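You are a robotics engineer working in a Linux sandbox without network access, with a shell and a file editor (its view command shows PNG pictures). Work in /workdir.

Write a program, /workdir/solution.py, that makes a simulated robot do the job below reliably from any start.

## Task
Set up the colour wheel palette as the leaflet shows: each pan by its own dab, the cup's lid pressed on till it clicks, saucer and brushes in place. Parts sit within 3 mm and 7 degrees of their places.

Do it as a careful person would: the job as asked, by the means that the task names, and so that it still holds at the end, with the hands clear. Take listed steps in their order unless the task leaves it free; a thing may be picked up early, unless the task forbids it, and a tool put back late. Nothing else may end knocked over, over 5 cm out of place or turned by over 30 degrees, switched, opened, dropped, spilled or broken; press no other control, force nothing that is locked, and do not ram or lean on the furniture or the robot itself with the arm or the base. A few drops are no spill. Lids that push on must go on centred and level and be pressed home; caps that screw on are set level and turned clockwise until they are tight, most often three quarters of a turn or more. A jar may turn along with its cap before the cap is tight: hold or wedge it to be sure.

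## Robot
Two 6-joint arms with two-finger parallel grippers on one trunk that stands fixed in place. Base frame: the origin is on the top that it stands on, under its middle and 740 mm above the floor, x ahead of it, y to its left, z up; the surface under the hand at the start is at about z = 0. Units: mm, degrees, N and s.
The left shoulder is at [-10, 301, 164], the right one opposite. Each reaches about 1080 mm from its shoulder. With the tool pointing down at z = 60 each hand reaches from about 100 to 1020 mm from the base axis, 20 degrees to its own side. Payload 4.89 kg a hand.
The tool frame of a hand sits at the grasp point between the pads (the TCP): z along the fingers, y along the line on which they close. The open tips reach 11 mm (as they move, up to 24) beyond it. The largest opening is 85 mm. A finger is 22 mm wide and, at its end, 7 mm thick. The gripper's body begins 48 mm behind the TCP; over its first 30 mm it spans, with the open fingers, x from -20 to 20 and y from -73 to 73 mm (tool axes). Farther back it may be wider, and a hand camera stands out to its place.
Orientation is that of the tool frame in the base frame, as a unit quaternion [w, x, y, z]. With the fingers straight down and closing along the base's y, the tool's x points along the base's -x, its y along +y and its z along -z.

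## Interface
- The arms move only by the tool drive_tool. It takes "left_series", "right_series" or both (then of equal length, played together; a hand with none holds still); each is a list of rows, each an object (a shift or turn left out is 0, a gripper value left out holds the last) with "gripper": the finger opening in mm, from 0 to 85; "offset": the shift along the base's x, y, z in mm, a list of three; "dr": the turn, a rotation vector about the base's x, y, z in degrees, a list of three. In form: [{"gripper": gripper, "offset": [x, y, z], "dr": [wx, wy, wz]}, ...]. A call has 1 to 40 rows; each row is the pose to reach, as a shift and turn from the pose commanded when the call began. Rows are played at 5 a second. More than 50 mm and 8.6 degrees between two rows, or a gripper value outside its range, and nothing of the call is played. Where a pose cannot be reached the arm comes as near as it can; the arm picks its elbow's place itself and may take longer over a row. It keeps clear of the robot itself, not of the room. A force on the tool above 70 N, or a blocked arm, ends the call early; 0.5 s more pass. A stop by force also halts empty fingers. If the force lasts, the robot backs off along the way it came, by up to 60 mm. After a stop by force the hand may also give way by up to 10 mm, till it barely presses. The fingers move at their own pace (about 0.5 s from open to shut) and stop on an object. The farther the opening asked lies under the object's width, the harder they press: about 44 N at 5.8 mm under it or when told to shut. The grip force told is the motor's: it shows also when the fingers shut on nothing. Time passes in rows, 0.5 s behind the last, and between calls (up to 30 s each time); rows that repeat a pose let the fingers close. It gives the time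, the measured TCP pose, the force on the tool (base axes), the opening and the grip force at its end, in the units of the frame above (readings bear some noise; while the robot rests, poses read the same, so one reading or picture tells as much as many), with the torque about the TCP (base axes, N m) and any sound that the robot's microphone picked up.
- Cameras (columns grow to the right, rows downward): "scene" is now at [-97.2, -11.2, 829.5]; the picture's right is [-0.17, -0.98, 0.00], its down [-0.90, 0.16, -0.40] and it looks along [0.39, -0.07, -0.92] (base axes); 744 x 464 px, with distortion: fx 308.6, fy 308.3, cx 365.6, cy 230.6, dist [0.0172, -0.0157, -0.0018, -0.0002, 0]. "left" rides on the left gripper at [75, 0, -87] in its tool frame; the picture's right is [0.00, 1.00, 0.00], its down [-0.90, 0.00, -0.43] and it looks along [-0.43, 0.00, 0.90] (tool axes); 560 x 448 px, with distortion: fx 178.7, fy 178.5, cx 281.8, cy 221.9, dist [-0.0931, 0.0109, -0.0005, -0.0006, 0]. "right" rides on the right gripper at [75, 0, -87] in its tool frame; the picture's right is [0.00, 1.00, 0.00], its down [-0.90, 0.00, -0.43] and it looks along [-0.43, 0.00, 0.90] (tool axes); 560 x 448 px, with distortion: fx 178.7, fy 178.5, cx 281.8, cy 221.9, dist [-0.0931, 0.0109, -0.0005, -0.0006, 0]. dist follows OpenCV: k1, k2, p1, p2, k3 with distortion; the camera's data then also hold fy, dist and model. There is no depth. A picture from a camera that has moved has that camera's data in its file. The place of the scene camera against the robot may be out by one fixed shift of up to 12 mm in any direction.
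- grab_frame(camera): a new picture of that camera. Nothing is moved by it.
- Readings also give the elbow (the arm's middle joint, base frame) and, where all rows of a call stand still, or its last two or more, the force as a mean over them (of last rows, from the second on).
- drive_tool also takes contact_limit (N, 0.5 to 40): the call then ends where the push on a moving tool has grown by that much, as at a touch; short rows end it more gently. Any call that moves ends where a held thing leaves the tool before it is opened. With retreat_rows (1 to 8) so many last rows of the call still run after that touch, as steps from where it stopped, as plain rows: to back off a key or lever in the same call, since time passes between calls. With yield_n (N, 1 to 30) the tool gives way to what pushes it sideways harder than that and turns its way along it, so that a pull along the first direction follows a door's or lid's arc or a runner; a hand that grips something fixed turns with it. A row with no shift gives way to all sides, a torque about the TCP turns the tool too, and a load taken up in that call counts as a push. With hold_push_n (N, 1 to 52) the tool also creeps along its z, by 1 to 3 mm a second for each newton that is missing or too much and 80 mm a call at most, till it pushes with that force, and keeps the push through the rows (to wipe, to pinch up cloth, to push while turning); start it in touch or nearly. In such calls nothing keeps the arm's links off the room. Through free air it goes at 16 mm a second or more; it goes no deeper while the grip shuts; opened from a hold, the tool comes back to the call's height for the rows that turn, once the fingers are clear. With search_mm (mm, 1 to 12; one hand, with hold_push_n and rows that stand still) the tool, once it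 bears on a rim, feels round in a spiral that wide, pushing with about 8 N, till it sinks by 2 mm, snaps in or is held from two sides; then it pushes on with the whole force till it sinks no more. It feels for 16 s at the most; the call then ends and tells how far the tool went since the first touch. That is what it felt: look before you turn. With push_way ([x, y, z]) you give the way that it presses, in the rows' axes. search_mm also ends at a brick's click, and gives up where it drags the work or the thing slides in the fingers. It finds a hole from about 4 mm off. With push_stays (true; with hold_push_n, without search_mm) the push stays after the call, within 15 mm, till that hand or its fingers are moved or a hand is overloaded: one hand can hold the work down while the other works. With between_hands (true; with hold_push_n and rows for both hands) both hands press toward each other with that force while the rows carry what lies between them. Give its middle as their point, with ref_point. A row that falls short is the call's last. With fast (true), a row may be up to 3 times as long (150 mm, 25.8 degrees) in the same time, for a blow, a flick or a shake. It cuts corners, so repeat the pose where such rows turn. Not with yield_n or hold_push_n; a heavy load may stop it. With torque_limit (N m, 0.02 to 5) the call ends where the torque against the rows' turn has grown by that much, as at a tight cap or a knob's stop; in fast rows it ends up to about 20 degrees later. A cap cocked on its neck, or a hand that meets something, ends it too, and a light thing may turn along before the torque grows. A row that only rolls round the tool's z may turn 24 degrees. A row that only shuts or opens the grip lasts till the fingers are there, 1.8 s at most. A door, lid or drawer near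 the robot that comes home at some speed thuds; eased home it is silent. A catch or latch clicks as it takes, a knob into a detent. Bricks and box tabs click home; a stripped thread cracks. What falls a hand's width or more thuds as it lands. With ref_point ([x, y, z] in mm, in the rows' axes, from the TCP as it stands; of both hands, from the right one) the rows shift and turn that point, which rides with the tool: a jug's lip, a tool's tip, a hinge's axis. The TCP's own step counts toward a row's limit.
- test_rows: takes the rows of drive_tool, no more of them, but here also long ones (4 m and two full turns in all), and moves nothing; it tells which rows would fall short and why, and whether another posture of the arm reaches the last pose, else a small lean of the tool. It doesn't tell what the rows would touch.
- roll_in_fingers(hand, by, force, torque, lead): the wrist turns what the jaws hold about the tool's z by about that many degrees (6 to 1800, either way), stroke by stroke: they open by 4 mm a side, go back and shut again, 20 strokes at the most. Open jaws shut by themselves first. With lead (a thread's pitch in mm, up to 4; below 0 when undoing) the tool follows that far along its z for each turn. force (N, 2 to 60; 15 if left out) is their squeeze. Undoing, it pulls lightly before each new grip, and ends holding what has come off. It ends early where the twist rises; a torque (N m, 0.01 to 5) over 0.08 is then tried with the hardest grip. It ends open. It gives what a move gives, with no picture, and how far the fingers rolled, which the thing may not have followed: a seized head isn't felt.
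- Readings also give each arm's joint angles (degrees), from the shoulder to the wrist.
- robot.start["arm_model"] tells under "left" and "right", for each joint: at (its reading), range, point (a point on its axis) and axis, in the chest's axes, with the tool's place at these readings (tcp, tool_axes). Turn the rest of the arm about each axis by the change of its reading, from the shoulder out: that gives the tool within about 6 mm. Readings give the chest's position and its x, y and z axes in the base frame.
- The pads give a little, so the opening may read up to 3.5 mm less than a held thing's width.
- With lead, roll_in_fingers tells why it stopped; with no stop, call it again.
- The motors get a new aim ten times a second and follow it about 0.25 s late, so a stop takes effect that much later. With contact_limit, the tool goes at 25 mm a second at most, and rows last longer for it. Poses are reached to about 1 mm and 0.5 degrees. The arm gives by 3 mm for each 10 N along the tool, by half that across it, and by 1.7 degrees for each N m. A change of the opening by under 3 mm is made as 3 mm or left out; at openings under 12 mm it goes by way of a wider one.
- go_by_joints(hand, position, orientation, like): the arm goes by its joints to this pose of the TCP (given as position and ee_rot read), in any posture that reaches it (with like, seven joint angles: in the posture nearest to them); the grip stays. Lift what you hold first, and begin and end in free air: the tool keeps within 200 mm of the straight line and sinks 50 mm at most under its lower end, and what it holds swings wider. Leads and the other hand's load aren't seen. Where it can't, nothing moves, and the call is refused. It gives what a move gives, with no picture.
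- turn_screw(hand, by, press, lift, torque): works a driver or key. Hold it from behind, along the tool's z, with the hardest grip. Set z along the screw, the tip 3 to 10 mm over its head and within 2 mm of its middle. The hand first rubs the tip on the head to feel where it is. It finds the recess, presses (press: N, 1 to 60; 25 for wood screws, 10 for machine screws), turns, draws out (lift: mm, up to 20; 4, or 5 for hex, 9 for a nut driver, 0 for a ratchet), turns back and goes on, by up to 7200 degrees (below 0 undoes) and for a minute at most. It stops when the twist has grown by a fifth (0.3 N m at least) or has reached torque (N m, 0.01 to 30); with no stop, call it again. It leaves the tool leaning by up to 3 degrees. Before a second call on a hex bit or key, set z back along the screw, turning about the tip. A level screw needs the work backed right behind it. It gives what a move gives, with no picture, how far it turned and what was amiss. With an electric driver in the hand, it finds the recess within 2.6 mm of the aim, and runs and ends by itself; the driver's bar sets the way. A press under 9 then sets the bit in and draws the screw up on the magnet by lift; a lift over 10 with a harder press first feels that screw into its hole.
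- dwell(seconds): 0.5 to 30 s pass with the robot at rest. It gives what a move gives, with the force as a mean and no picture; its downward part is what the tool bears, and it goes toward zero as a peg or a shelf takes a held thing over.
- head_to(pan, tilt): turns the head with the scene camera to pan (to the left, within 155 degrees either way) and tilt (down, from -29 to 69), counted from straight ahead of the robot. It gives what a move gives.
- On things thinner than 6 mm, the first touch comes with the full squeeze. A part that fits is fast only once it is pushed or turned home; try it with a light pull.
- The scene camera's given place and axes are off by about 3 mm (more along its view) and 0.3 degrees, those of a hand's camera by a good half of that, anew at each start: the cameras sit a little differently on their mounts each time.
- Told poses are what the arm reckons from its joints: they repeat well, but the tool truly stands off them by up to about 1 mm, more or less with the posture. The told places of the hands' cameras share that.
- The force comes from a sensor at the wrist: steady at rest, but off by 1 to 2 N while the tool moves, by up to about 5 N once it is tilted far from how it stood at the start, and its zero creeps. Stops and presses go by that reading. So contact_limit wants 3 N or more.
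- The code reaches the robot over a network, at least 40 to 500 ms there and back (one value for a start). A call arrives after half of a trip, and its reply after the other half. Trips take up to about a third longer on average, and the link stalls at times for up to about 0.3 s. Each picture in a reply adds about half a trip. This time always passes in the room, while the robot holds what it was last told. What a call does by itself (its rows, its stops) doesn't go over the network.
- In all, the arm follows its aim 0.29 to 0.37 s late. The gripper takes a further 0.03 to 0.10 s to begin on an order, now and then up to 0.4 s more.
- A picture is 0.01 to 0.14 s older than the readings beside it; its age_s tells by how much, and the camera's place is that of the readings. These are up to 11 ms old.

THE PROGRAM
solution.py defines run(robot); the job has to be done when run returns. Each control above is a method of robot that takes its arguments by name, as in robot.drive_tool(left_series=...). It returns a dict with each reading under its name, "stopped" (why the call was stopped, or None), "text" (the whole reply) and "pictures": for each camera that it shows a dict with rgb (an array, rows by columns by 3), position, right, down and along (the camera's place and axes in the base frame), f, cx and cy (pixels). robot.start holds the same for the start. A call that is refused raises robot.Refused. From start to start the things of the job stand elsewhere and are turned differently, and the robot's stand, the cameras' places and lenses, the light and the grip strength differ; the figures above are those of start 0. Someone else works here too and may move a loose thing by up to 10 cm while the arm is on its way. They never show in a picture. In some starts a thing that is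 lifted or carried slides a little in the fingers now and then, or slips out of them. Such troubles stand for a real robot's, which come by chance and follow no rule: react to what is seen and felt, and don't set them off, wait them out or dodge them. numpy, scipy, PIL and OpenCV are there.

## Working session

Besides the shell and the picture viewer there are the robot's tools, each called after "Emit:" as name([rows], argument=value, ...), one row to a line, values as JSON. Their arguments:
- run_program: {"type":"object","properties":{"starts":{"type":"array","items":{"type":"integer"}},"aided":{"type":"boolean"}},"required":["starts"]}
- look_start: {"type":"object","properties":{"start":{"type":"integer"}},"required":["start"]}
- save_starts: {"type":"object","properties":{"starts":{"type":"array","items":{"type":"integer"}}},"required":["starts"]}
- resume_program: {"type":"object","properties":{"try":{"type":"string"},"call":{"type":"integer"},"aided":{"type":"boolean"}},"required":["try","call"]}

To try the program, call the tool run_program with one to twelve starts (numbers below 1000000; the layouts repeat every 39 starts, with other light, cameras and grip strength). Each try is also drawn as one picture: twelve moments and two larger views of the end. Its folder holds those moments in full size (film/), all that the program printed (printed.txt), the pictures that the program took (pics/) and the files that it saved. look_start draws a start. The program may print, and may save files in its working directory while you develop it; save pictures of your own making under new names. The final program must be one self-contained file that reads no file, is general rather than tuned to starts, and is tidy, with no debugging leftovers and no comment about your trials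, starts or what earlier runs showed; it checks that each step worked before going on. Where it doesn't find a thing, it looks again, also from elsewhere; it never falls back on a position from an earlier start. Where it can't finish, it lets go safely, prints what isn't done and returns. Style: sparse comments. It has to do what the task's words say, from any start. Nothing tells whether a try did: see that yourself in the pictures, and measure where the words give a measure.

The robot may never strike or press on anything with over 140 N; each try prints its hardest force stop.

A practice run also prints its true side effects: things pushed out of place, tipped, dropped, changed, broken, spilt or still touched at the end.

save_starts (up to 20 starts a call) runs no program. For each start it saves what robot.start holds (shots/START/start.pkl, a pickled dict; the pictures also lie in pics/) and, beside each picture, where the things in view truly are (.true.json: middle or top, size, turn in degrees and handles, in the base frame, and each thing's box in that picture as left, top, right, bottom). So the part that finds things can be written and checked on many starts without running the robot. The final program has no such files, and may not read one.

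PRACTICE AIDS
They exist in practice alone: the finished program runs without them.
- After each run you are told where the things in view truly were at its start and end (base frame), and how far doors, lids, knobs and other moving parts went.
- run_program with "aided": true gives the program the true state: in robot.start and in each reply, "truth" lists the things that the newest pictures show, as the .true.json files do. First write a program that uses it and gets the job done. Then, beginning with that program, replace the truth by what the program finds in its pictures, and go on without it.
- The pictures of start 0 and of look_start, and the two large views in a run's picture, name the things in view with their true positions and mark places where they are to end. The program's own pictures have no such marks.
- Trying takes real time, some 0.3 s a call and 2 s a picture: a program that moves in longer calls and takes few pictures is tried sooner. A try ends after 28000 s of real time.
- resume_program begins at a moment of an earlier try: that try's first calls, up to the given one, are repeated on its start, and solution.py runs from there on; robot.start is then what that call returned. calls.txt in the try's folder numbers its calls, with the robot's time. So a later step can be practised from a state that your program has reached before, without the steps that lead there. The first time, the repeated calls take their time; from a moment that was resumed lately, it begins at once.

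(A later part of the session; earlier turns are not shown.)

View /workdir/tmp/endm.png

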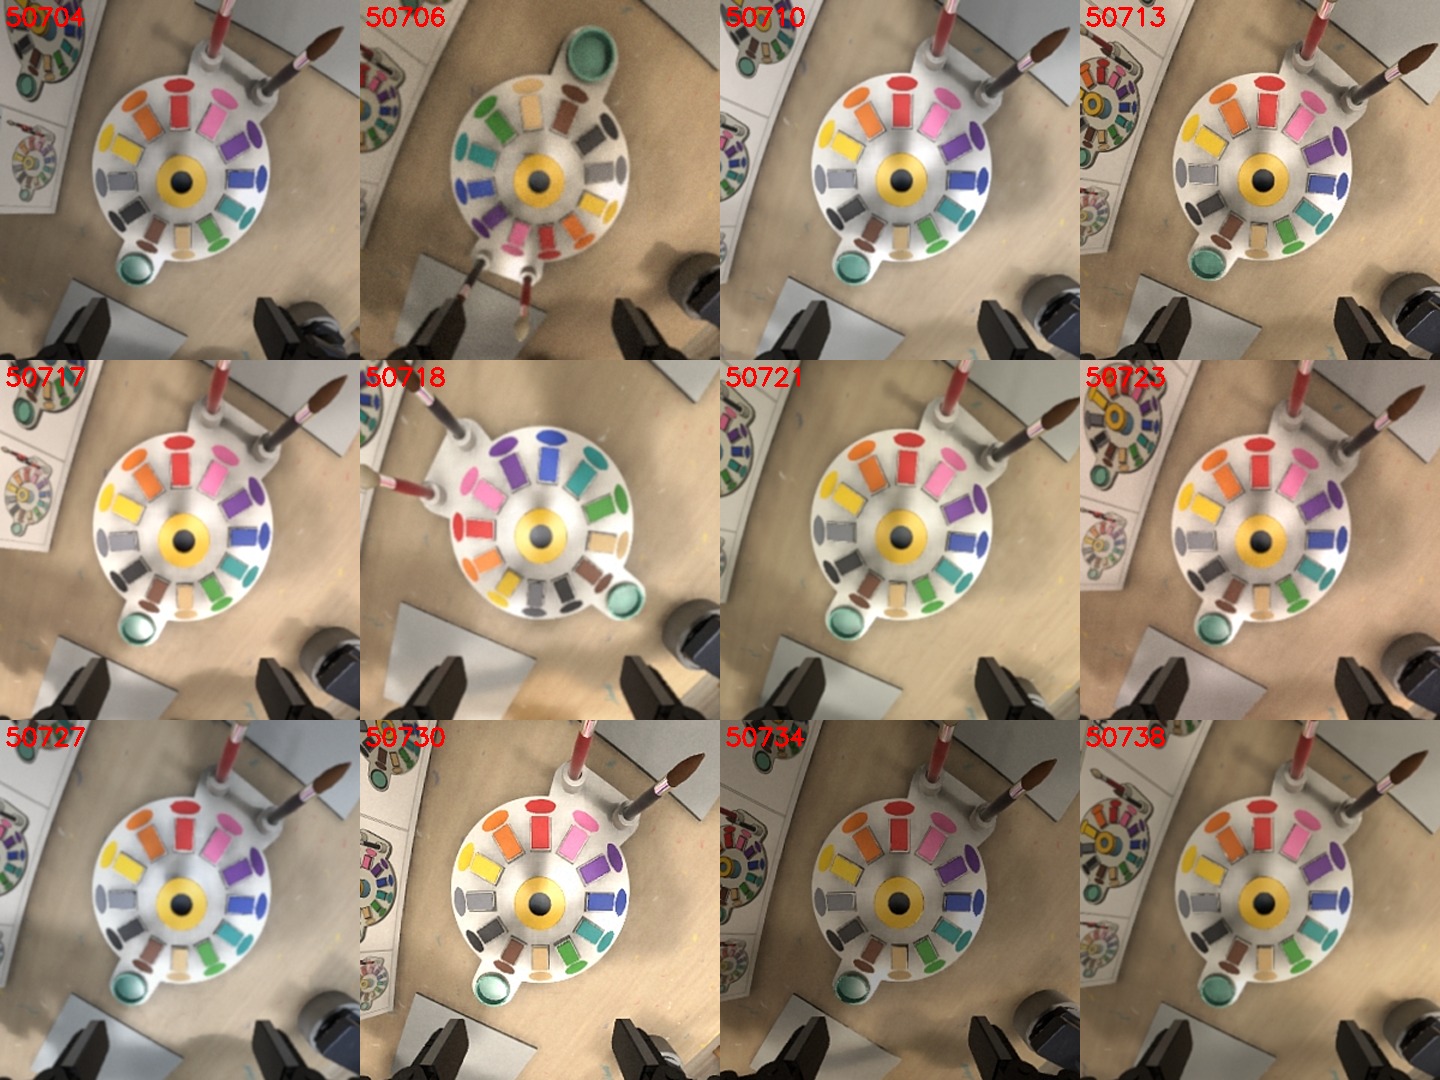

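View /workdir/tmp/m1.png

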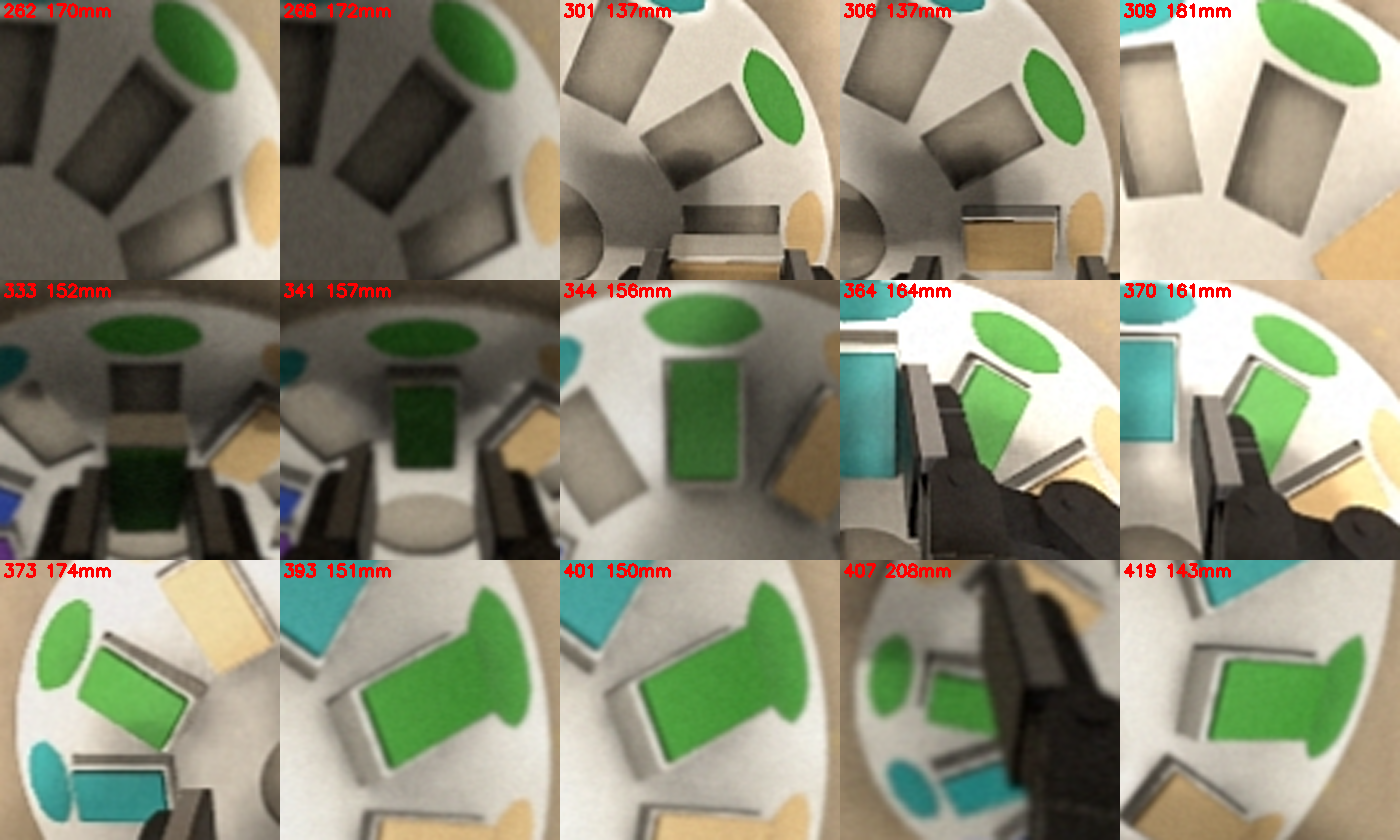

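View /workdir/tmp/m.png

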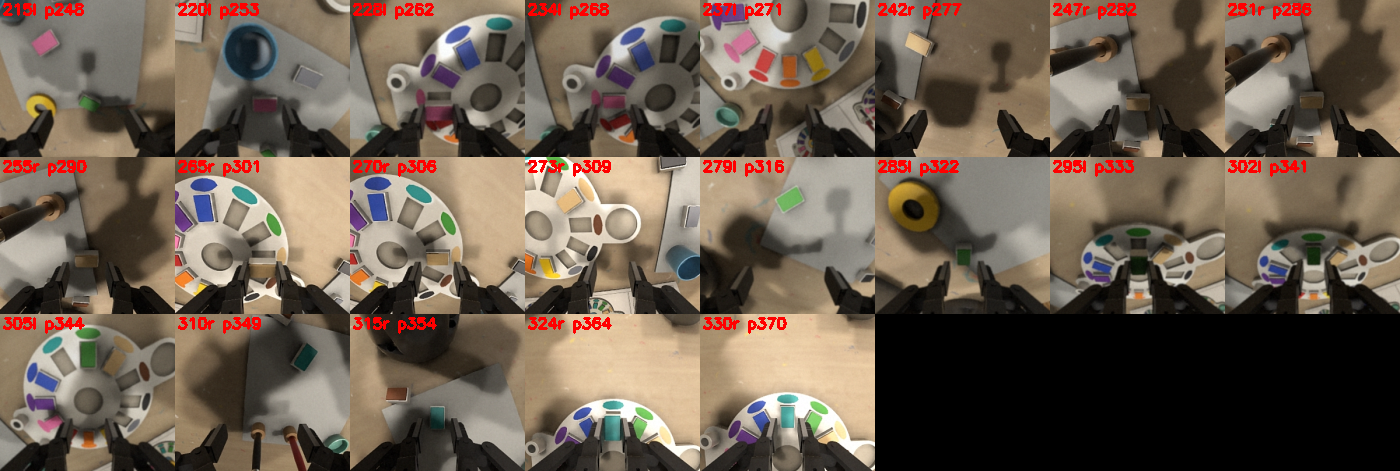

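```bash
cd /workdir; md5sum solution.py tmp/solution_v15.py; wc -l solution.py; ls src; grep -n "def confirm" -A90 solution.py | head -220; grep -n "def look_across" -A45 solution.py
```

```text
db4b08a97f8897aa49c4a511afbc38c9  solution.py
db4b08a97f8897aa49c4a511afbc38c9  tmp/solution_v15.py
1856 solution.py
a_geom.py
b_palette.py
b_parts.py
b_view.py
c_arm.py
d_job.py
x_cock.py
x_collect.py
x_dev.py
x_drop.py
x_probe.py
1719:    def confirm(self, arm, part):
1720-        """Checks from two sides, and in doubt from a third, that the part is in its place."""
1721-        views = [arm.look()]
1722-        for _ in range(2):
1723-            part.pose = self.seat(part)
1724-            views += self.look_across(arm, part, *(view.tool for view in views))
1725-            self.place_palette(views, self.palette_coords())
1726-            self.examine(part, views)
1727-            if part.done and not (isinstance(part, Pan) and self.may_be_cocked(part, views)):
1728-                return
1729-
1730-    def inspect(self, part):
1731-        """Checks the part's place from close by; one camera alone can't declare it gone or no longer in place."""
1732-        was_done, part.pose = part.done, self.seat(part)
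1733-        for arm in self.arms_for(part):
1734-            self.park(arm.other)
1735-            if self.look_across(arm, part, arm.pose):
1736-                self.confirm(arm, part)
1737-                if part.done or not (part.lost or was_done):
1738-                    return
1739-
1740-    def compare_pans(self, views):
1741-        """Judges the paints in the wells against each other, and notes pans that are clearly in another's well."""
1742-        pans = [part for part in self.parts if isinstance(part, Pan) and part.done]
1743-        looks = [pan.looks(views, self.seat(pan)) for pan in pans]
1744-        costs = np.array([[min(mismatch(seen, pan.paint, .27), 5) ** 2 for pan in pans] for seen in looks], ndmin=2)
1745-        costs = np.where(np.eye(len(pans)), costs - 2, np.where(costs < 7, costs, 999))
1746-        for well, k in zip(*linear_sum_assignment(costs)):
1747-            if well != k:
1748-                pans[k].found(self.seat(pans[well]), views)
1749-                pans[k].done = False
1750-
1751-    def review(self):
1752-        """Looks all placed parts over once more."""
1753-        arm = min(self.arms, key=lambda arm: norm((arm.pose - self.palette)[:2, 3]))
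1754-        self.park(arm.other)
1755-        views = self.circle_palette(arm)
1756-        if views:
1757-            self.track_palette(arm, views[-1])
1758-            self.place_palette(views, self.palette_coords())
1759-            self.compare_pans(views)
1760-        lid_on = self.clicked or (not self.lid.lost and norm((self.lid.pose - self.seat(self.lid))[:3, 3]) < 30)
1761-        for part in self.parts:
1762-            covered = part is self.cup and lid_on
1763-            if part.done and not covered and not any(self.at_seat(part, view) for view in views):
1764-                self.inspect(part)
1765-
1766-    def in_the_way(self, part):
1767-        """Loose parts that lie where this one is to go."""
1768-        points = apply(self.seat(part), part.balls[:, :3])
1769-        return [other for other in self.parts if not (other is part or other.lost or other.done)
1770-                and block_distance(points, other.blocks()).min() < 0]
1771-
1772-    def place(self, part):
1773-        """One try at bringing the part to its place, or a step nearer to it."""
1774-        if part.lost:
1775-            self.search(part)
1776-        if part is not self.lid and norm(part.middle(part.pose) - part.middle(self.seat(part))) < 5:
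1777-            self.inspect(part)
1778-        if part.done or part.lost:
1779-            return
1780-        for other in self.in_the_way(part):
1781-            self.set_aside(self.pick(other)[0])
1782-        arm, direct = self.pick(part)
1783-        if not direct:
1784-            return self.set_aside(arm)
1785-        self.insert(arm, part)
1786-        self.withdraw(arm, part)
1787-        if part is self.lid:
1788-            self.press_lid(arm)
1789-        self.confirm(arm, part)
1790-        if part is self.lid and not self.clicked:
1791-            part.done = False
1792-            raise Trouble('it did not click')
1793-
1794-    def put_down(self, arm):
1795-        try:
1796-            self.set_aside(arm)
1797-        except Trouble:
1798-            if arm.held:
1799-                height = arm.held.lowest(arm.pose @ inverse(arm.grip))
1800-                arm.line(shifted(arm.pose, -(height + 3) * UP), 6, contact_limit=5)
1801-                self.withdraw(arm, arm.held)
1802-
1803-    def recover(self):
1804-        """After a failed step: puts down what is held and gets the fingers clear."""
1805-        for arm in self.arms:
1806-            try:
1807-                if arm.holds():
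1808-                    self.put_down(arm)
1809-                elif arm.held:
1420:    def look_across(self, arm, part, *tools):
1421-        """A view of the part from another side than those from which the camera sees it at these tool poses."""
1422-        middle = part.middle(part.pose)
1423-        yaw, top = arm.coords(tools[-1])[3], middle[2] + part.rest(part.pose)[1][2] / 2
1424-        turn, ahead, aside, up = (a.ravel() for a in np.meshgrid(
1425-            range(-120, 121, 30), (-20, 30, 80), (-60, 0, 60), (65, 115)))
1426-        turned = yawed(yaw + turn)
1427-        poses = frame(middle * [1, 1, 0] + (turned @ np.c_[ahead, aside, top + up][..., None])[..., 0], turned @ DOWN)
1428-        rays = (poses @ CAMERA)[:, :3] - middle
1429-        apart = np.min([angle_between(rays, (tool @ CAMERA)[:3] - middle) for tool in tools], 0)
1430-        slant = angle_between(rays, UP)
1431-        cost = (np.maximum(45 - apart, 0) / 8 + abs(turn) / 90 + norm(rays) / 60
1432-                + np.maximum(slant - 30, 0) / 8 + np.maximum(part.least_slant - slant, 0))
1433-        room = arm.clearance(poses, self.blocks(), max(arm.width, 40))
1434-        for k in [k for k in np.argsort(cost) if room[k] > 12][:4]:
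1435-            try:
1436-                arm.travel(poses[k], max(arm.width, 40))
1437-                return [arm.look()]
1438-            except NoWay:
1439-                continue
1440-        return []
1441-
1442-    def observe(self, part, views):
1443-        """Measures the part again; the newest view must show it about where it was believed to be."""
1444-        T, backing = part.measure(views, part.pose)
1445-        own = [view for view in views if view.arm is views[-1].arm]
1446-        if len(own) < len(views) and not backing[-1] > .5:  # the two arms reckon their places a little differently
1447-            alone = part.measure(own, T)
1448-            T, backing = alone if alone[1][-1] > .5 else (T, backing)
1449-        T, backing = part.improved(views, T, backing)
1450-        colour = max(part.coloured(views[-1:], T), part.coloured(part.views + views, T) * (backing[-1] > .42))
1451-        if not (backing[-1] > .33 and colour > .5 and self.sunk(part, T) < 6):
1452-            part.missed()
1453-            if isinstance(part, Pan):
1454-                self.find_beside(part, views[-1])
1455-            raise Trouble('it is not where it was')
1456-        part.pose = self.grounded(part, T)
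1457-
1458-    def look_closely(self, part):
1459-        """Measures the part again from two sides, close by."""
1460-        arm, views = self.arms_for(part)[0], []
1461-        self.park(arm.other)
1462-        for _ in range(2):
1463-            views += self.look_across(arm, part, arm.pose)
1464-        if views:
1465-            self.observe(part, views if len(views) > 1 else part.views + views)
```

```bash
cd /workdir; grep -n "def may_be_cocked" -B45 -A22 solution.py; grep -n "class Pan" -A75 solution.py; grep -n "least_slant" solution.py; cat src/x_cock.py; cat build.sh; ls; ls runs 2>/dev/null | tail -5
```

```text
1658-            arm.line(shifted(touch, -depth * UP), 1., contact_limit=force)
1659-            arm.line(shifted(touch, 2 * UP))
1660-            if self.clicked:
1661-                break
1662-        arm.line(shifted(goal, 20 * UP))
1663-        arm.fingers(65)
1664-
1665-    def set_aside(self, arm):
1666-        """Puts the held part down on free table, as nearly upright as the hand can."""
1667-        part, blocks = arm.held, self.blocks()
1668-        yaw, lean = (a.ravel() for a in np.meshgrid(range(-180, 180, 30), range(-70, 71, 5)))
1669-        lying = frame(R=yawed(yaw) @ rotation(np.outer(lean, [0, 1, 0])) @ DOWN) @ inverse(arm.grip)
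1670-        cost = np.array([part.awkward(T) for T in lying]) + abs(lean) / 20
1671-        lying[:, :3, 3] = [-part.middle(T) * [1, 1, 0] - part.lowest(T) * UP + T[:3, 3] for T in lying]
1672-        spots = [np.array([x, self.middle_y + arm.side * y, 0]) for x in (490, 540) for y in (430, 390)]
1673-        for spot in sorted(spots, key=lambda p: -min(block_distance(p, blocks), 70))[:3]:
1674-            tools = shifted(lying, spot) @ arm.grip
1675-            room = arm.clearance(shifted(tools, 7 * UP), blocks, arm.width + 7, np.zeros((0, 4)))
1676-            total = cost + np.maximum(14 - room, 0) / 4 + norm(rotvec(tools[:, :3, :3] @ arm.pose[:3, :3].T)) / 90
1677-            for k in [k for k in np.argsort(total) if room[k] > 3.5][:4]:
1678-                try:
1679-                    arm.travel(shifted(tools[k], 22 * UP))
1680-                except NoWay:
1681-                    continue
1682-                arm.line(shifted(tools[k], -4 * UP), 1.5, contact_limit=4)
1683-                if arm.pose[2, 3] > tools[k][2, 3] + 11:  # it has met another thing
1684-                    arm.line(shifted(arm.pose, 25 * UP))
1685-                    break
1686-                self.withdraw(arm, part)
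1687-                part.pose = part.levelled(part.pose)
1688-                part.pose = shifted(part.pose, (spot[2] - part.lowest(part.pose)) * UP)
1689-                return
1690-        raise Trouble('there is nowhere to put it down')
1691-
1692-    def at_seat(self, part, view):
1693-        """A quick check: does this one view agree closely with the part being in its place?"""
1694-        seat = self.seat(part)
1695-        T, backing = part.fit([view], seat, NARROW, lambda T: np.r_[T[2, 3] - seat[2, 3], T[:2, 2] * 50] * 3)
1696-        return (len(backing[0]) > 8 and backing[0].mean() > .5 and norm((T - seat)[:2, 3]) < part.play / 2
1697-                and part.twist(T, seat) < 4 and part.recognised([view], T, seat))
1698-
1699-    def on_rim(self, part, T):
1700-        rise = (part.middle(T) - part.middle(self.seat(part)))[2]
1701-        return part.tilt(T) > 11 or rise + part.tilt(T) / 5 > part.play + .3
1702-
1703:    def may_be_cocked(self, part, views):
1704-        """Whether the views can also be read as the part leaning on the rim of its well."""
1705-        seat = self.seat(part)
1706-        T, _ = part.fit(views, seat, WIDE, lambda T: np.r_[(part.middle(T) - part.middle(seat))[2] / 8, T[:2, 2] / .7])
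1707-        return self.on_rim(part, T)
1708-
1709-    def examine(self, part, views):
1710-        """Measures the part near its place from several sides, and notes whether it is in it."""
1711-        seat = self.seat(part)
1712-        T, backing = part.measure(views, seat)
1713-        x, y, z = part.middle(T) - part.middle(seat)
1714-        part.lost = not (np.nanmax(np.r_[backing, 0]) > .33 and part.recognised(views, T, seat) and z > -5)
1715-        part.done = (not part.lost and not self.on_rim(part, T) and norm([x, y, max(z, z / -2)]) < part.play
1716-                     and part.twist(T, seat) < 7)
1717-        part.pose, part.views = (seat if part.done or part.lost else T), list(views)
1718-
1719-    def confirm(self, arm, part):
1720-        """Checks from two sides, and in doubt from a third, that the part is in its place."""
1721-        views = [arm.look()]
1722-        for _ in range(2):
1723-            part.pose = self.seat(part)
1724-            views += self.look_across(arm, part, *(view.tool for view in views))
1725-            self.place_palette(views, self.palette_coords())
644:class Pan(Part):
645-    size = (34, 22, 16)
646-    solid = cuboid((-15.7, 15.7), (-9.7, 9.7), (12.5, 15.5))
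647-    cake = cuboid(np.linspace(-11, 11, 6), (-5, 0, 5), [15.5])
648-    dab = cuboid((25, 27.5, 30), range(-8, 9, 4), [PALETTE_TOP - WELL_FLOOR])
649-    body = cuboid((-17, 17), (-11, 11), (0, 12))
650-    balls = np.c_[cuboid((-14, 0, 14), (-8, 8), (3, 13)), np.full(12, 3.5)]
651-    seat_turns, lows = (0, 180), (6, 8, 9.5)
652-    attitudes = [rotation([roll, 0, 0]) @ yawed(yaw)
653-                 for roll, yaw in ((0, 0), (90, 0), (-90, 0), (180, 0), (90, 90), (-90, 90))]
654-
655-    def __init__(self, colour, on_deck):
656-        angle, *self.paint = PAINTS[colour]
657-        self.on_deck = on_deck
658-        super().__init__(colour + ' pan', frame(R=yawed(angle)) @ frame([72, 0, WELL_FLOOR]))
659-
660-    @property
661-    def roll_axis(self):
662-        return int(abs(self.pose[2, 0]) > .65)
663-
664-    def top_face(self, T):
665-        return self.body[np.argsort(apply(T, self.body)[:, 2])[4:]]
666-
667-    def contour(self, view, T):
668-        return silhouette(view, T, self.solid if self.upright(T) else self.top_face(T))
669-
670-    def colour(self, views, T):
671-        """The colour of the paint, or of the body's upper face if the pan has fallen over."""
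672-        if self.upright(T):
673-            points = self.cake
674-        else:
675-            face = self.top_face(T)
676-            points = np.vstack([face * t + face.mean(0) * (1 - t) for t in (.15, .3, .45, .6)])
677-        rgb = seen_colours(views, apply(T, points))
678-        rgb = rgb[np.argsort(rgb.max(1))][:max((rgb.max(1) < 235).sum(), len(rgb) // 3)]
679-        return np.median(rgb, 0) if len(rgb) else np.ones(3)
680-
681-    def slope(self, views, T):
682-        return leaving(self.colour(views, T)) if self.upright(T) else lambda inner, outer: whitening(outer, inner)
683-
684-    def looks(self, views, T):
685-        """Tint of the paint, and its lightness against the surroundings."""
686-        colour = self.colour(views, T)
687-        around = seen_colours(views, ring(30) + self.middle(T) * [1, 1, 0] + UP * MAT).mean(1)
688-        return np.r_[tint(colour), np.log((colour.mean() + 5) / (np.median(np.r_[around, 150]) + 5))]
689-
690-    def coloured(self, views, T):
691-        looks = self.looks(views, T)
692-        if self.upright(T):
693-            return 1.3 - self.unlike(looks, T, .45) / 5
694-        return 1.1 - mismatch(looks, BARE_WHITE, .3) / 6 + (self.paint_edge(views, T) - .3) / 2 * (T[2, 2] > -.7)
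695-
696-    def recognised(self, views, T, seat):
697-        """Overexposed paint loses its colour, but still looks like the dab beside it."""
698-        def like_dab(view):
699-            dab = seen_colours([view], apply(seat, self.dab))
700-            return len(dab) > 5 and norm(tint(np.median(dab, 0)) - tint(self.colour([view], T))) < .065
701-
702-        glaring = [view for view in views if self.upright(T) and view.overexposed(apply(T, self.cake))]
703-        return super().recognised(views, T, seat) or any(like_dab(view) for view in glaring)
704-
705-    def paint_edge(self, views, T):
706-        """0 to 1: how well the strip of paint shows beside the upper wall of a pan that has fallen over."""
707-        long_side, _, up = self.rest(T)[0][:3, :3].T
708-        edge = (np.outer(np.linspace(-.75, .75, 9), long_side) + up) * [15.7, 9.7, 0]
709-        rgb = seen_colours(views, apply(T, np.vstack([edge + z * UP for z in (13.5, 14.5)])))
710-        hue, saturation, lightness = self.paint
711-        expected = np.r_[2.5 * saturation * yawed(hue)[:2, 0], (lightness - BARE_WHITE[2]) / 3]
712-        step = (shades(rgb) - shades(self.colour(views, T))) * [1, 1, 1 / 3] / dot(expected, expected)
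713-        along = step @ expected
714-        across = norm(step * norm(expected) - np.outer(along, unit(expected)))
715-        return np.clip(along - across, 0, 1).sum() / max(len(rgb), 1)
716-
717-    def laid(self, T, attitude):
718-        """The pose in which the pan lies where it is at T, but in another attitude."""
719-        other = frame(R=yawed(heading((T @ self.rest(T)[0])[:3, 0])) @ attitude)
499:    least_slant, pushes, roll_axis, play = 0, (4, 7), 0, 2.8
831:    least_slant, roll_axis, play = 22, 1, 4
1432:                + np.maximum(slant - 30, 0) / 8 + np.maximum(part.least_slant - slant, 0))


def cockwork(s):
    rng=np.random.default_rng(int(abs(s.robot.start['left_position'][1])*10))
    s.find_palette();s.rise();s.survey(s.arms)
    for part in s.parts[:12]:
        def step():
            if part.lost: return
            arm,direct=s.pick(part)
            if not direct: return s.set_aside(arm)
            turn=s.carry_over(arm,part);view=arm.look();s.place_palette([view],s.palette_coords());s.measure_in_hand(arm,view)
            off=np.zeros(3);off[int(rng.random()<.7)]=rng.choice([-1,1])*rng.uniform(1.3,3.6)
            goal=s.seat(part)@frame(off)@turn@arm.grip
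            arm.settle(shifted(goal,(part.depth+6)*UP))
            arm.line(shifted(goal,-4*UP),1.5,contact_limit=7)
            s.withdraw(arm,part)
            part.pose=s.seat(part);part.done=True
            s.confirm_look(arm,part)
        s.attempt(part.name,step)
    s.attempt('r',s.review_look)
    TR=s.robot.TR
    print({k[:5]:v['tilt'] for k,v in TR.items() if 'pan' in k})
def cl(s,arm,part):
    views=[arm.look()]
    for _ in range(3): views+=s.look_across(arm,part,*(v.tool for v in views))
def rl(s):
    arm=min(s.arms,key=lambda arm:norm((arm.pose-s.palette)[:2,3]));s.park(arm.other)
    for tall in (False,True):
        for b in s.parts[15:]: b.done=tall
        s.circle_palette(arm)
Job.confirm_look=cl;Job.review_look=rl
Job.work=cockwork
#!/bin/sh
cd /workdir/src; cat a_geom.py b_view.py b_palette.py b_parts.py c_arm.py d_job.py > ../solution.py
[ "$1" = dev ] && cat x_dev.py >> ../solution.py
python3 -m py_compile ../solution.py
__pycache__
an_reach.py
base.py
build.sh
cam.py
chk.py
crops.py
dev.py
ds.py
e.py
ed.py
endm.py
fit0.py
fit_reach.py
fit_reach2.py
kin0.py
lg.sh
lib.py
mk.sh
mont.py
pics
rp.py
runs
shots
solution.py
src
start0
story.py
t1.py
t2.py
t_222.py
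t_7818.py
t_b1.py
t_beside.py
t_bind.py
t_br.py
t_br2.py
t_cal.py
t_cal2.py
t_cal3.py
t_chain.py
t_ck.py
t_ck2.py
t_ck3.py
t_ck4.py
t_ck5.py
t_cock.py
t_col.py
t_col2.py
t_colfit.py
t_colplot.py
t_colstat.py
t_dab.py
t_dab2.py
t_dim.py
t_end.py
t_end2.py
t_f3.py
t_fall.py
t_feas.py
t_feas2.py
t_fit.py
t_fit2.py
t_fit3.py
t_g1.py
t_g2.py
t_g3.py
t_g4.py
t_g5.py
t_g6.py
t_g7.py
t_g8.py
t_h1.py
t_hist.py
t_home.py
t_id.py
t_l1.py
t_l2.py
t_l3.py
t_lid.py
t_lid2.py
t_lid3.py
t_lid4.py
t_lid5.py
t_neg.py
t_neg_s.py
t_pal.py
t_pan.py
t_pan2.py
t_pan3.py
t_pan4.py
t_pr.py
t_pr2.py
t_pr3.py
t_pr4.py
t_pr5.py
t_pr6.py
t_rev.py
t_rev2.py
t_round.py
t_s1.py
t_s2.py
t_s3.py
t_s4.py
t_s5.py
t_s6.py
t_s7.py
t_sau.py
t_seat.py
t_show.py
t_show2.py
t_side.py
t_spot.py
t_st.py
t_swap.py
t_swap2.py
t_w.py
t_when.py
t_zoom.py
tmp
tr.py
v1.py
v2.py
079_start50723
079_start50727
079_start50730
079_start50734
079_start50738
```

```bash
cd /workdir; grep -n "def insert" -A75 solution.py; grep -n "def withdraw" -A25 solution.py; ls -t tmp | head -30; nproc
```

```text
1609:    def insert(self, arm, part):
1610-        turn = self.carry_over(arm, part)
1611-        view = arm.look()
1612-        if not self.track_palette(arm, view):
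1613-            turn = self.carry_over(arm, part)
1614-        for spiral in (4, 8):
1615-            arm.check_hold()
1616-            self.measure_in_hand(arm, view)
1617-            goal = self.seat(part) @ turn @ arm.grip
1618-            arm.settle(shifted(goal, (part.depth + 6) * UP))
1619-            if self.lower(arm, part, goal, spiral):
1620-                return
1621-            arm.line(shifted(goal, (part.depth + 22) * UP))
1622-            view = arm.look()
1623-            self.place_palette([view], self.palette_coords())
1624-        raise Trouble('it does not go in')
1625-
1626-    def lower(self, arm, part, goal, spiral):
1627-        """Lowers the held part by touch; where it bears on a rim, feels round for the way in."""
1628-        def is_in(slack):
1629-            return arm.pose[2, 3] < goal[2, 3] + part.depth * slack or (part is self.lid and self.clicked)
1630-
1631-        for force in part.pushes:
1632-            arm.line(shifted(arm.pose, (goal[2, 3] - 4 - arm.pose[2, 3]) * UP), 1.5, contact_limit=force)
1633-            arm.check_hold()
1634-            if is_in(.55 if part is self.lid else .3):
1635-                return True
1636-        arm.drive([{'offset': [0, 0, 0]}] * 2, hold_push_n=8, search_mm=spiral, push_way=[0, 0, -1])
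1637-        return is_in(.55)
1638-
1639-    def withdraw(self, arm, part):
1640-        """Opens the fingers and backs away from the part; less widely and more slowly beside a neighbour."""
1641-        tight = arm.clearance(arm.pose, self.blocks(part, deck=False), arm.width + 7, np.zeros((0, 4)))[0] < 3
1642-        arm.let_go(arm.width + (4.5 if tight else 7))
1643-        goal = back(arm.pose, part.above + 4)
1644-        if tight or arm.line(goal, 12, contact_limit=15):
1645-            arm.line(goal, 2.5, contact_limit=15)
1646-
1647-    def press_lid(self, arm):
1648-        """Presses on the lid with both fingertips, unless they feel it sitting cocked on the rim."""
1649-        width = 32.
1650-        top = apply(self.seat(self.lid), UP * (self.lid.size[2] + fingertip(width)))
1651-        goal = tool_pose([*top, arm.coords(arm.pose)[3], 0, 0])
1652-        arm.line(shifted(goal, 16 * UP))
1653-        arm.fingers(width)
1654-        arm.line(shifted(goal, -4 * UP), 1.5, contact_limit=4)
1655-        touch = arm.pose
1656-        presses = ((18, 34), (24, 40)) if touch[2, 3] < goal[2, 3] + 5 else ()
1657-        for depth, force in presses:
1658-            arm.line(shifted(touch, -depth * UP), 1., contact_limit=force)
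1659-            arm.line(shifted(touch, 2 * UP))
1660-            if self.clicked:
1661-                break
1662-        arm.line(shifted(goal, 20 * UP))
1663-        arm.fingers(65)
1664-
1665-    def set_aside(self, arm):
1666-        """Puts the held part down on free table, as nearly upright as the hand can."""
1667-        part, blocks = arm.held, self.blocks()
1668-        yaw, lean = (a.ravel() for a in np.meshgrid(range(-180, 180, 30), range(-70, 71, 5)))
1669-        lying = frame(R=yawed(yaw) @ rotation(np.outer(lean, [0, 1, 0])) @ DOWN) @ inverse(arm.grip)
1670-        cost = np.array([part.awkward(T) for T in lying]) + abs(lean) / 20
1671-        lying[:, :3, 3] = [-part.middle(T) * [1, 1, 0] - part.lowest(T) * UP + T[:3, 3] for T in lying]
1672-        spots = [np.array([x, self.middle_y + arm.side * y, 0]) for x in (490, 540) for y in (430, 390)]
1673-        for spot in sorted(spots, key=lambda p: -min(block_distance(p, blocks), 70))[:3]:
1674-            tools = shifted(lying, spot) @ arm.grip
1675-            room = arm.clearance(shifted(tools, 7 * UP), blocks, arm.width + 7, np.zeros((0, 4)))
1676-            total = cost + np.maximum(14 - room, 0) / 4 + norm(rotvec(tools[:, :3, :3] @ arm.pose[:3, :3].T)) / 90
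1677-            for k in [k for k in np.argsort(total) if room[k] > 3.5][:4]:
1678-                try:
1679-                    arm.travel(shifted(tools[k], 22 * UP))
1680-                except NoWay:
1681-                    continue
1682-                arm.line(shifted(tools[k], -4 * UP), 1.5, contact_limit=4)
1683-                if arm.pose[2, 3] > tools[k][2, 3] + 11:  # it has met another thing
1684-                    arm.line(shifted(arm.pose, 25 * UP))
1639:    def withdraw(self, arm, part):
1640-        """Opens the fingers and backs away from the part; less widely and more slowly beside a neighbour."""
1641-        tight = arm.clearance(arm.pose, self.blocks(part, deck=False), arm.width + 7, np.zeros((0, 4)))[0] < 3
1642-        arm.let_go(arm.width + (4.5 if tight else 7))
1643-        goal = back(arm.pose, part.above + 4)
1644-        if tight or arm.line(goal, 12, contact_limit=15):
1645-            arm.line(goal, 2.5, contact_limit=15)
1646-
1647-    def press_lid(self, arm):
1648-        """Presses on the lid with both fingertips, unless they feel it sitting cocked on the rim."""
1649-        width = 32.
1650-        top = apply(self.seat(self.lid), UP * (self.lid.size[2] + fingertip(width)))
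1651-        goal = tool_pose([*top, arm.coords(arm.pose)[3], 0, 0])
1652-        arm.line(shifted(goal, 16 * UP))
1653-        arm.fingers(width)
1654-        arm.line(shifted(goal, -4 * UP), 1.5, contact_limit=4)
1655-        touch = arm.pose
1656-        presses = ((18, 34), (24, 40)) if touch[2, 3] < goal[2, 3] + 5 else ()
1657-        for depth, force in presses:
1658-            arm.line(shifted(touch, -depth * UP), 1., contact_limit=force)
1659-            arm.line(shifted(touch, 2 * UP))
1660-            if self.clicked:
1661-                break
1662-        arm.line(shifted(goal, 20 * UP))
1663-        arm.fingers(65)
1664-
m.png
m1.png
endm.png
endm76.png
src_v15
solution_v15.py
g7.txt
m_u.png
m_s.png
inhand.pkl
m2.png
src_v14
solution_v14.py
src_v13
solution_v13.py
neg_s.pkl
ck_neg.pkl
ck_pos.pkl
neg.pkl
neg.log
v12
src_v12
solution_v12.py
reach.py
r137.py
r2.py
solution_v11.py
endm65.png
t066.txt
solution_v10.py
2
```

```bash
cd /workdir; cat t_ck5.py; cat t_ck4.py | head -60; cat rp.py | head -60; cat runs/079_start50730/printed.txt; grep -n "" runs/079_start50730/calls.txt | sed -n 325,380p | cut -c1-260; ls runs/079_start50730 runs/079_start50730/pics | head -20; sed -n 495,643p solution.py
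```

```text
from t_ck import *
import os
E=pickle.load(open('tmp/neg_s.pkl','rb'));ims=[]
for key in ('070_start42900','070_start42907','064_start27314','066_start31237','070_start42911'):
    e=[e for e in E if e['name']=='saucer' and e['d'].endswith(key)][0];j=job(e['pal']);p=[q for q in j.parts if q.name=='saucer'][0];seat=j.seat(p)
    n0=int(e['files'][0][0].split('_')[0]);W=[];h=e['files'][0][0].split('_')[1]
    for f in sorted(glob.glob(e['d']+f'/pics/*_{h}.png'),key=lambda f:int(os.path.basename(f).split('_')[0])):
        f=os.path.basename(f)[:-4];n=int(f.split('_')[0])
        if n<n0: continue
        v=load(e['d'],f,55 if n<n0+9 else 20,e['shift'],e['white']);v.raw=v.rgb.clip(0,255).astype(np.uint8)
        if v.sample(apply(seat,ring(24,18)))[1].mean()>.8 and norm(v.origin-seat[:3,3])<330: v.f=f;W.append(v)
    W=W[:6]
    for v in W:
        j.place_palette([v],j.palette_coords());seat=j.seat(p)
        ims.append(crop(v,p.middle(seat),[((255,0,0),apply(seat,ring(24,18,20)))],W=220,mm=80,label=f'{key[-5:]} {v.f}'))
    ims+=[ims[0]*0]*(6-len(W))
save(ims,6,'tmp/m.png')
from t_ck import *
R=[]
for e in pickle.load(open('tmp/neg_s.pkl','rb')):
    if e['name']!='saucer': continue
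    W=[load(e['d'],f,w,e['shift'],e['white']) for f,w in e['files']];j=job(e['pal']);p=[q for q in j.parts if q.name=='saucer'][0]
    o=feats(j,p,W);R.append(o)
    s=o['F']['d'][2]-1+o['F']['tilt']/5
    if s>2 or not o['done'] or norm(o['F']['d'][:2])>1.8: print(e['d'],e['files'],o['L']['d']-UP,round(o['L']['b'],2),o['F']['d']-UP,round(o['F']['tilt']),round(o['F']['b'],2),o['done'])
q=[0,5,50,95,100]
print(len(R),'z',np.percentile([o['F']['d'][2]-1 for o in R],q),'tilt',np.percentile([o['F']['tilt'] for o in R],q),'xy',np.percentile([norm(o['F']['d'][:2]) for o in R],q))
import sys,json,cv2,numpy as np,glob,os
sys.path.insert(0,'/workdir')
import solution as S
from solution import *
np.set_printoptions(precision=2,suppress=True,linewidth=200)
class FA:
    def __init__(s): s.camera_shift=np.zeros(3); s.white=np.ones(3); s.w=85
    def reading(s,k): return s.w
CAMR=np.array([[0,1,0],[-.9,0,-.43],[-.43,0,.9]]); u,_,v=np.linalg.svd(CAMR); CAMR=u@v
def load(d,name,arm,w=85):
    j=json.load(open(f'{d}/pics/{name}.json')); j['rgb']=cv2.imread(f'{d}/pics/{name}.png')[...,::-1]
    A=np.array([j['right'],j['down'],j['along']]); R=A.T@CAMR
    arm.pose=frame(np.array(j['position'])-R@[75,0,-87],R); arm.w=w
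    return View(j,arm)
def calib(d,names,arm):
    vs=[load(d,n,arm) for n in names]
    sc,x=max((spot_palette(v) for v in vs),key=lambda f:f[0])
    x,b=fit_palette(vs,x); x,b=fit_palette(vs,x[:3],(7,4,2,1,1),arm)
    arm.camera_shift=x[4:]; arm.white=white_balance(vs,flat_pose(x)); return flat_pose(x)
Everything is in its place.
325:325 478.2 s drive_tool
326:326 479.2 s drive_tool
327:327 482.0 s drive_tool
328:328 483.5 s drive_tool
329:329 486.7 s drive_tool
330:330 486.9 s grab_frame
331:331 487.2 s test_rows
332:332 491.1 s drive_tool
333:333 491.3 s grab_frame
334:334 491.8 s test_rows
335:335 494.8 s drive_tool
336:336 495.1 s test_rows
337:337 497.8 s drive_tool
338:338 498.0 s grab_frame
339:339 500.6 s drive_tool
340:340 500.9 s test_rows
341:341 503.5 s drive_tool
342:342 503.7 s test_rows
343:343 503.9 s grab_frame
344:344 505.1 s drive_tool
345:345 506.1 s drive_tool
346:346 507.7 s drive_tool
347:347 509.4 s drive_tool
348:348 510.8 s drive_tool
349:349 511.1 s test_rows
350:350 513.5 s drive_tool
351:351 513.7 s test_rows
352:352 514.0 s grab_frame
353:353 515.4 s drive_tool
354:354 517.5 s drive_tool
355:355 519.0 s drive_tool
356:356 526.5 s drive_tool
357:357 527.8 s drive_tool
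358:358 531.0 s drive_tool
359:359 531.2 s grab_frame
360:360 531.6 s test_rows
361:361 533.6 s drive_tool
362:362 533.9 s grab_frame
363:363 534.4 s test_rows
364:364 538.6 s drive_tool
365:365 538.9 s grab_frame
366:366 539.4 s test_rows
367:367 541.4 s drive_tool
368:368 541.6 s test_rows
369:369 541.8 s grab_frame
370:370 543.0 s drive_tool
371:371 544.6 s drive_tool
372:372 546.1 s drive_tool
373:373 547.5 s drive_tool
374:374 547.7 s test_rows
375:375 552.8 s drive_tool
376:376 553.0 s test_rows
377:377 553.2 s grab_frame
378:378 554.6 s drive_tool
379:379 557.5 s drive_tool
380:380 558.9 s drive_tool
runs/079_start50730:
calls.txt
film
film.png
pics
printed.txt
solution.py

runs/079_start50730/pics:
000_left.json
000_left.png
000_right.json
000_right.png
000_scene.json
000_scene.png
008_left.json
008_left.png
012_left.json
012_left.png
015_left.json
    """A thing to be placed. Its frame sits in the middle of its underside; pose is where it was last known to be."""
    size = solid = balls = lows = None
    seat_turns = range(0, 360, 20)
    radius, squeeze, depth, level_bonus = 0, 4.5, PALETTE_TOP - WELL_FLOOR, .03
    least_slant, pushes, roll_axis, play = 0, (4, 7), 0, 2.8

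    def __init__(self, name, seat):
        self.name, self.seat, self.size = name, seat, np.array(self.size, float)
        self.pose, self.views, self.lost, self.done = None, [], True, False
        self.misses, self.hunches, self.tried_grips = [], [], []

    def found(self, T, views):
        self.pose, self.views, self.lost, self.hunches = T, list(views), False, []

    def follow_hunch(self, least):
        rating, *sighting = max(self.hunches + [(least,)], key=lambda hunch: hunch[0])
        if rating > least:
            self.found(*sighting)

    def missed(self):
        self.lost = True
        self.misses.append(self.middle(self.pose)[:2])

    def doubted(self, T):
        """Whether the part was believed to be there twice before, and was not."""
        return sum(norm(self.middle(T)[:2] - miss) < 16 for miss in self.misses) > 1

    @staticmethod
    def upright(T):
        return T[2, 2] > .65

    def middle(self, T):
        return apply(T, UP * self.size[2] / 2)

    def rest(self, T):
        """The frame and the size of the part as it lies: z is the axis that is most nearly up."""
        k = abs(T[2, :3]).argmax()
        z, x = np.eye(3)[k] * np.sign(T[2, k]), np.eye(3)[int(k == 0)]
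        turn = np.c_[x, np.cross(z, x), z]
        size = self.size @ abs(turn)
        return frame(UP * self.size[2] / 2 - z * size[2] / 2, turn), size

    def tilt(self, T):
        return angle_between((T @ self.rest(T)[0])[:3, 2], UP)

    def twist(self, T, other):
        return 0 if self.radius else abs(wrap(heading(T[:3, 0]) - heading(other[:3, 0]), 180))

    def levelled(self, T):
        return moved(T, np.r_[0, 0, 0, swing((T @ self.rest(T)[0])[:3, 2], UP)], self.solid.mean(0))

    def lowest(self, T):
        return (apply(T, self.balls[:, :3])[:, 2] - self.balls[:, 3]).min()

    def blocks(self):
        middle, yaw = self.middle(self.pose), heading((self.pose @ self.rest(self.pose)[0])[:3, 0])
        points, size = apply(self.pose, self.balls[:, :3]), self.balls[0, 3]
        reach = (points - middle) @ yawed(yaw)[:, :2]
        if self.round_now():
            return [block(middle, points[:, 2].max() + size, norm(reach).max() + size)]
        return [block(middle, points[:, 2].max() + size, size, abs(reach).max(0), yaw)]

    def round_now(self):
        return self.radius > 0 and abs(self.pose[2, 2]) > .65

    def heights(self):
        """How far above its underside the fingertips may be when they grip it as it lies."""
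        return self.lows if self.round_now() or not self.radius else (self.radius - 4.5, self.radius - 3)

    @property
    def above(self):
        return self.rest(self.pose)[1][2] - self.heights()[0] + 14

    def grips(self, level):
        """Ways to hold the part as it lies: costs, tool poses in its frame, widths, openings, and which are exact.

        Level 0 holds it nearly straight, 1 leans the hand, and 2 and 3 also grip it askew or off its middle.
        """
        rest, size = self.rest(self.pose)
        leans = range(-36, 66, (4, 4, 5, 10)[level]) if level else range(-16, 17, 8)
        odd = ([0], [0], (-1, 0, 1), (-2, -1, 0, 1, 2))[level]
        turns = range(0, 360, (60 if level > 1 else 20) if self.round_now() else 90)
        lean, turn, low, shift, skew, roll = (
            a.ravel() for a in np.meshgrid(leans, turns, self.heights(), np.unique(np.sign(odd)), odd, odd))
        width, length = np.where(turn % 180 == 0, size[[1, 0], None], size[:2, None])
        sin, uneven = np.sin(np.radians(lean)), width / 2 * np.sin(np.radians(12 * abs(roll)))
        low = np.maximum(low, uneven + 1.5)
        R = rotation(np.outer(lean, [0, 1, 0])) @ DOWN
        tip = np.c_[shift * (0 if self.round_now() else np.minimum(.29 * length, 16)) - 11 * sin, 0 * sin,
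                    low - 2 * abs(lean) / 65 + 11 * abs(sin) - 10]
        wrist = frame(10 * UP, yawed(turn + 16 * skew) @ rotation(np.outer(roll, [12, 0, 0])))
        reach = fingertip(np.minimum(width, 85) - 2)
        tools = rest @ wrist @ frame(tip - reach[:, None] * R[:, :, 2], R)
        over_rim = tools[:, 2, 3] + reach * tools[:, 2, 2] - 11 * abs(tools[:, 2, 0]) - min(self.depth, self.lows[0])
        slant = angle_between(tools[:, :3, 2], -UP)
        righted = (tools[:, 2, :3] @ (rotation(np.outer(range(-35, 66, 5), [0, 1, 0])) @ DOWN)[:, 2].T).max(1)
        askew = (1 - abs(tools[:, self.roll_axis, 1])) * (not self.upright(self.pose))
        cost = (5 * askew + slant / (3 if self.round_now() else 8) + 12 * (1 - righted) + (low - low.min()) / 2
                + 2.5 * abs(shift) + 2 * abs(skew) + 3 * abs(roll))
        exact = (skew == 0) & (roll == 0) & (slant < 47) & (over_rim > -2)
        sound = (width < 60) & (low + uneven < size[2] - 4.6)
        return [a[sound] for a in (cost, tools, width, width + 12 + 8 * abs(skew), exact)]

    def awkward(self, T):
        """The cost of being put down in that attitude."""
        tilt = angle_between(T[:3, 2], UP)
        return tilt / 6 if tilt < 28 else 10 + self.tilt(T) / 3 + tilt / 15

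    def spot_fallen(self, views, area, ground):
        return []

    def recognised(self, views, T, seat):
        """Whether the thing seen at the pose T, in or by the part's seat, has the part's colour."""
        return self.coloured(views, T) > .5

    def contour(self, view, T):
        return silhouette(view, T, self.solid)

    def fit(self, views, start, reaches, prior):
        """The pose near start that fits the views, and the outline's backing in each view."""
        pivot, spin = self.solid.mean(0), start[:3, 2] * self.radius

        def outline(view, x):
            points, normals = self.contour(view, moved(start, x, pivot))

            def pixels(x):
                return view.project(apply(moved(start, x, pivot), points)) + (x[6] - .4) * normals

            return pixels, normals, view.scale(apply(start, pivot))

        x, backing = fit_edges(views, outline, np.zeros(7), [crisp(self.slope([v], start)) for v in views], reaches,
                               lambda x: np.r_[prior(moved(start, x, pivot)), x[6] * 3, x[3:6] @ spin])
        return moved(start, x, pivot), backing

    def measure(self, views, start, reaches=WIDE):
        """Fits the part as lying level and as lying tilted; gives the better pose and its backing per view."""
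        axis, height, results = self.rest(start)[0][:3, 2], self.middle(start)[2], []
        level_bonus, play = self.level_bonus if self.upright(start) else .1, 8 if len(views) > 1 else 1
        for T, freedom, bonus in ((self.levelled(start), .01, level_bonus), (start, .7, 0)):
            T, backing = self.fit(views, T, reaches,
                                  lambda T: np.r_[(self.middle(T)[2] - height) / play, T[:2, :3] @ axis / freedom])
            results.append((np.mean(np.concatenate([[0]] + backing)) + bonus, T, backing))
        _, T, backing = max(results, key=lambda result: result[0])
        return T, np.array([b.mean() if len(b) > 8 else np.nan for b in backing])

    def improved(self, views, T, backing):
        return T, backing
```

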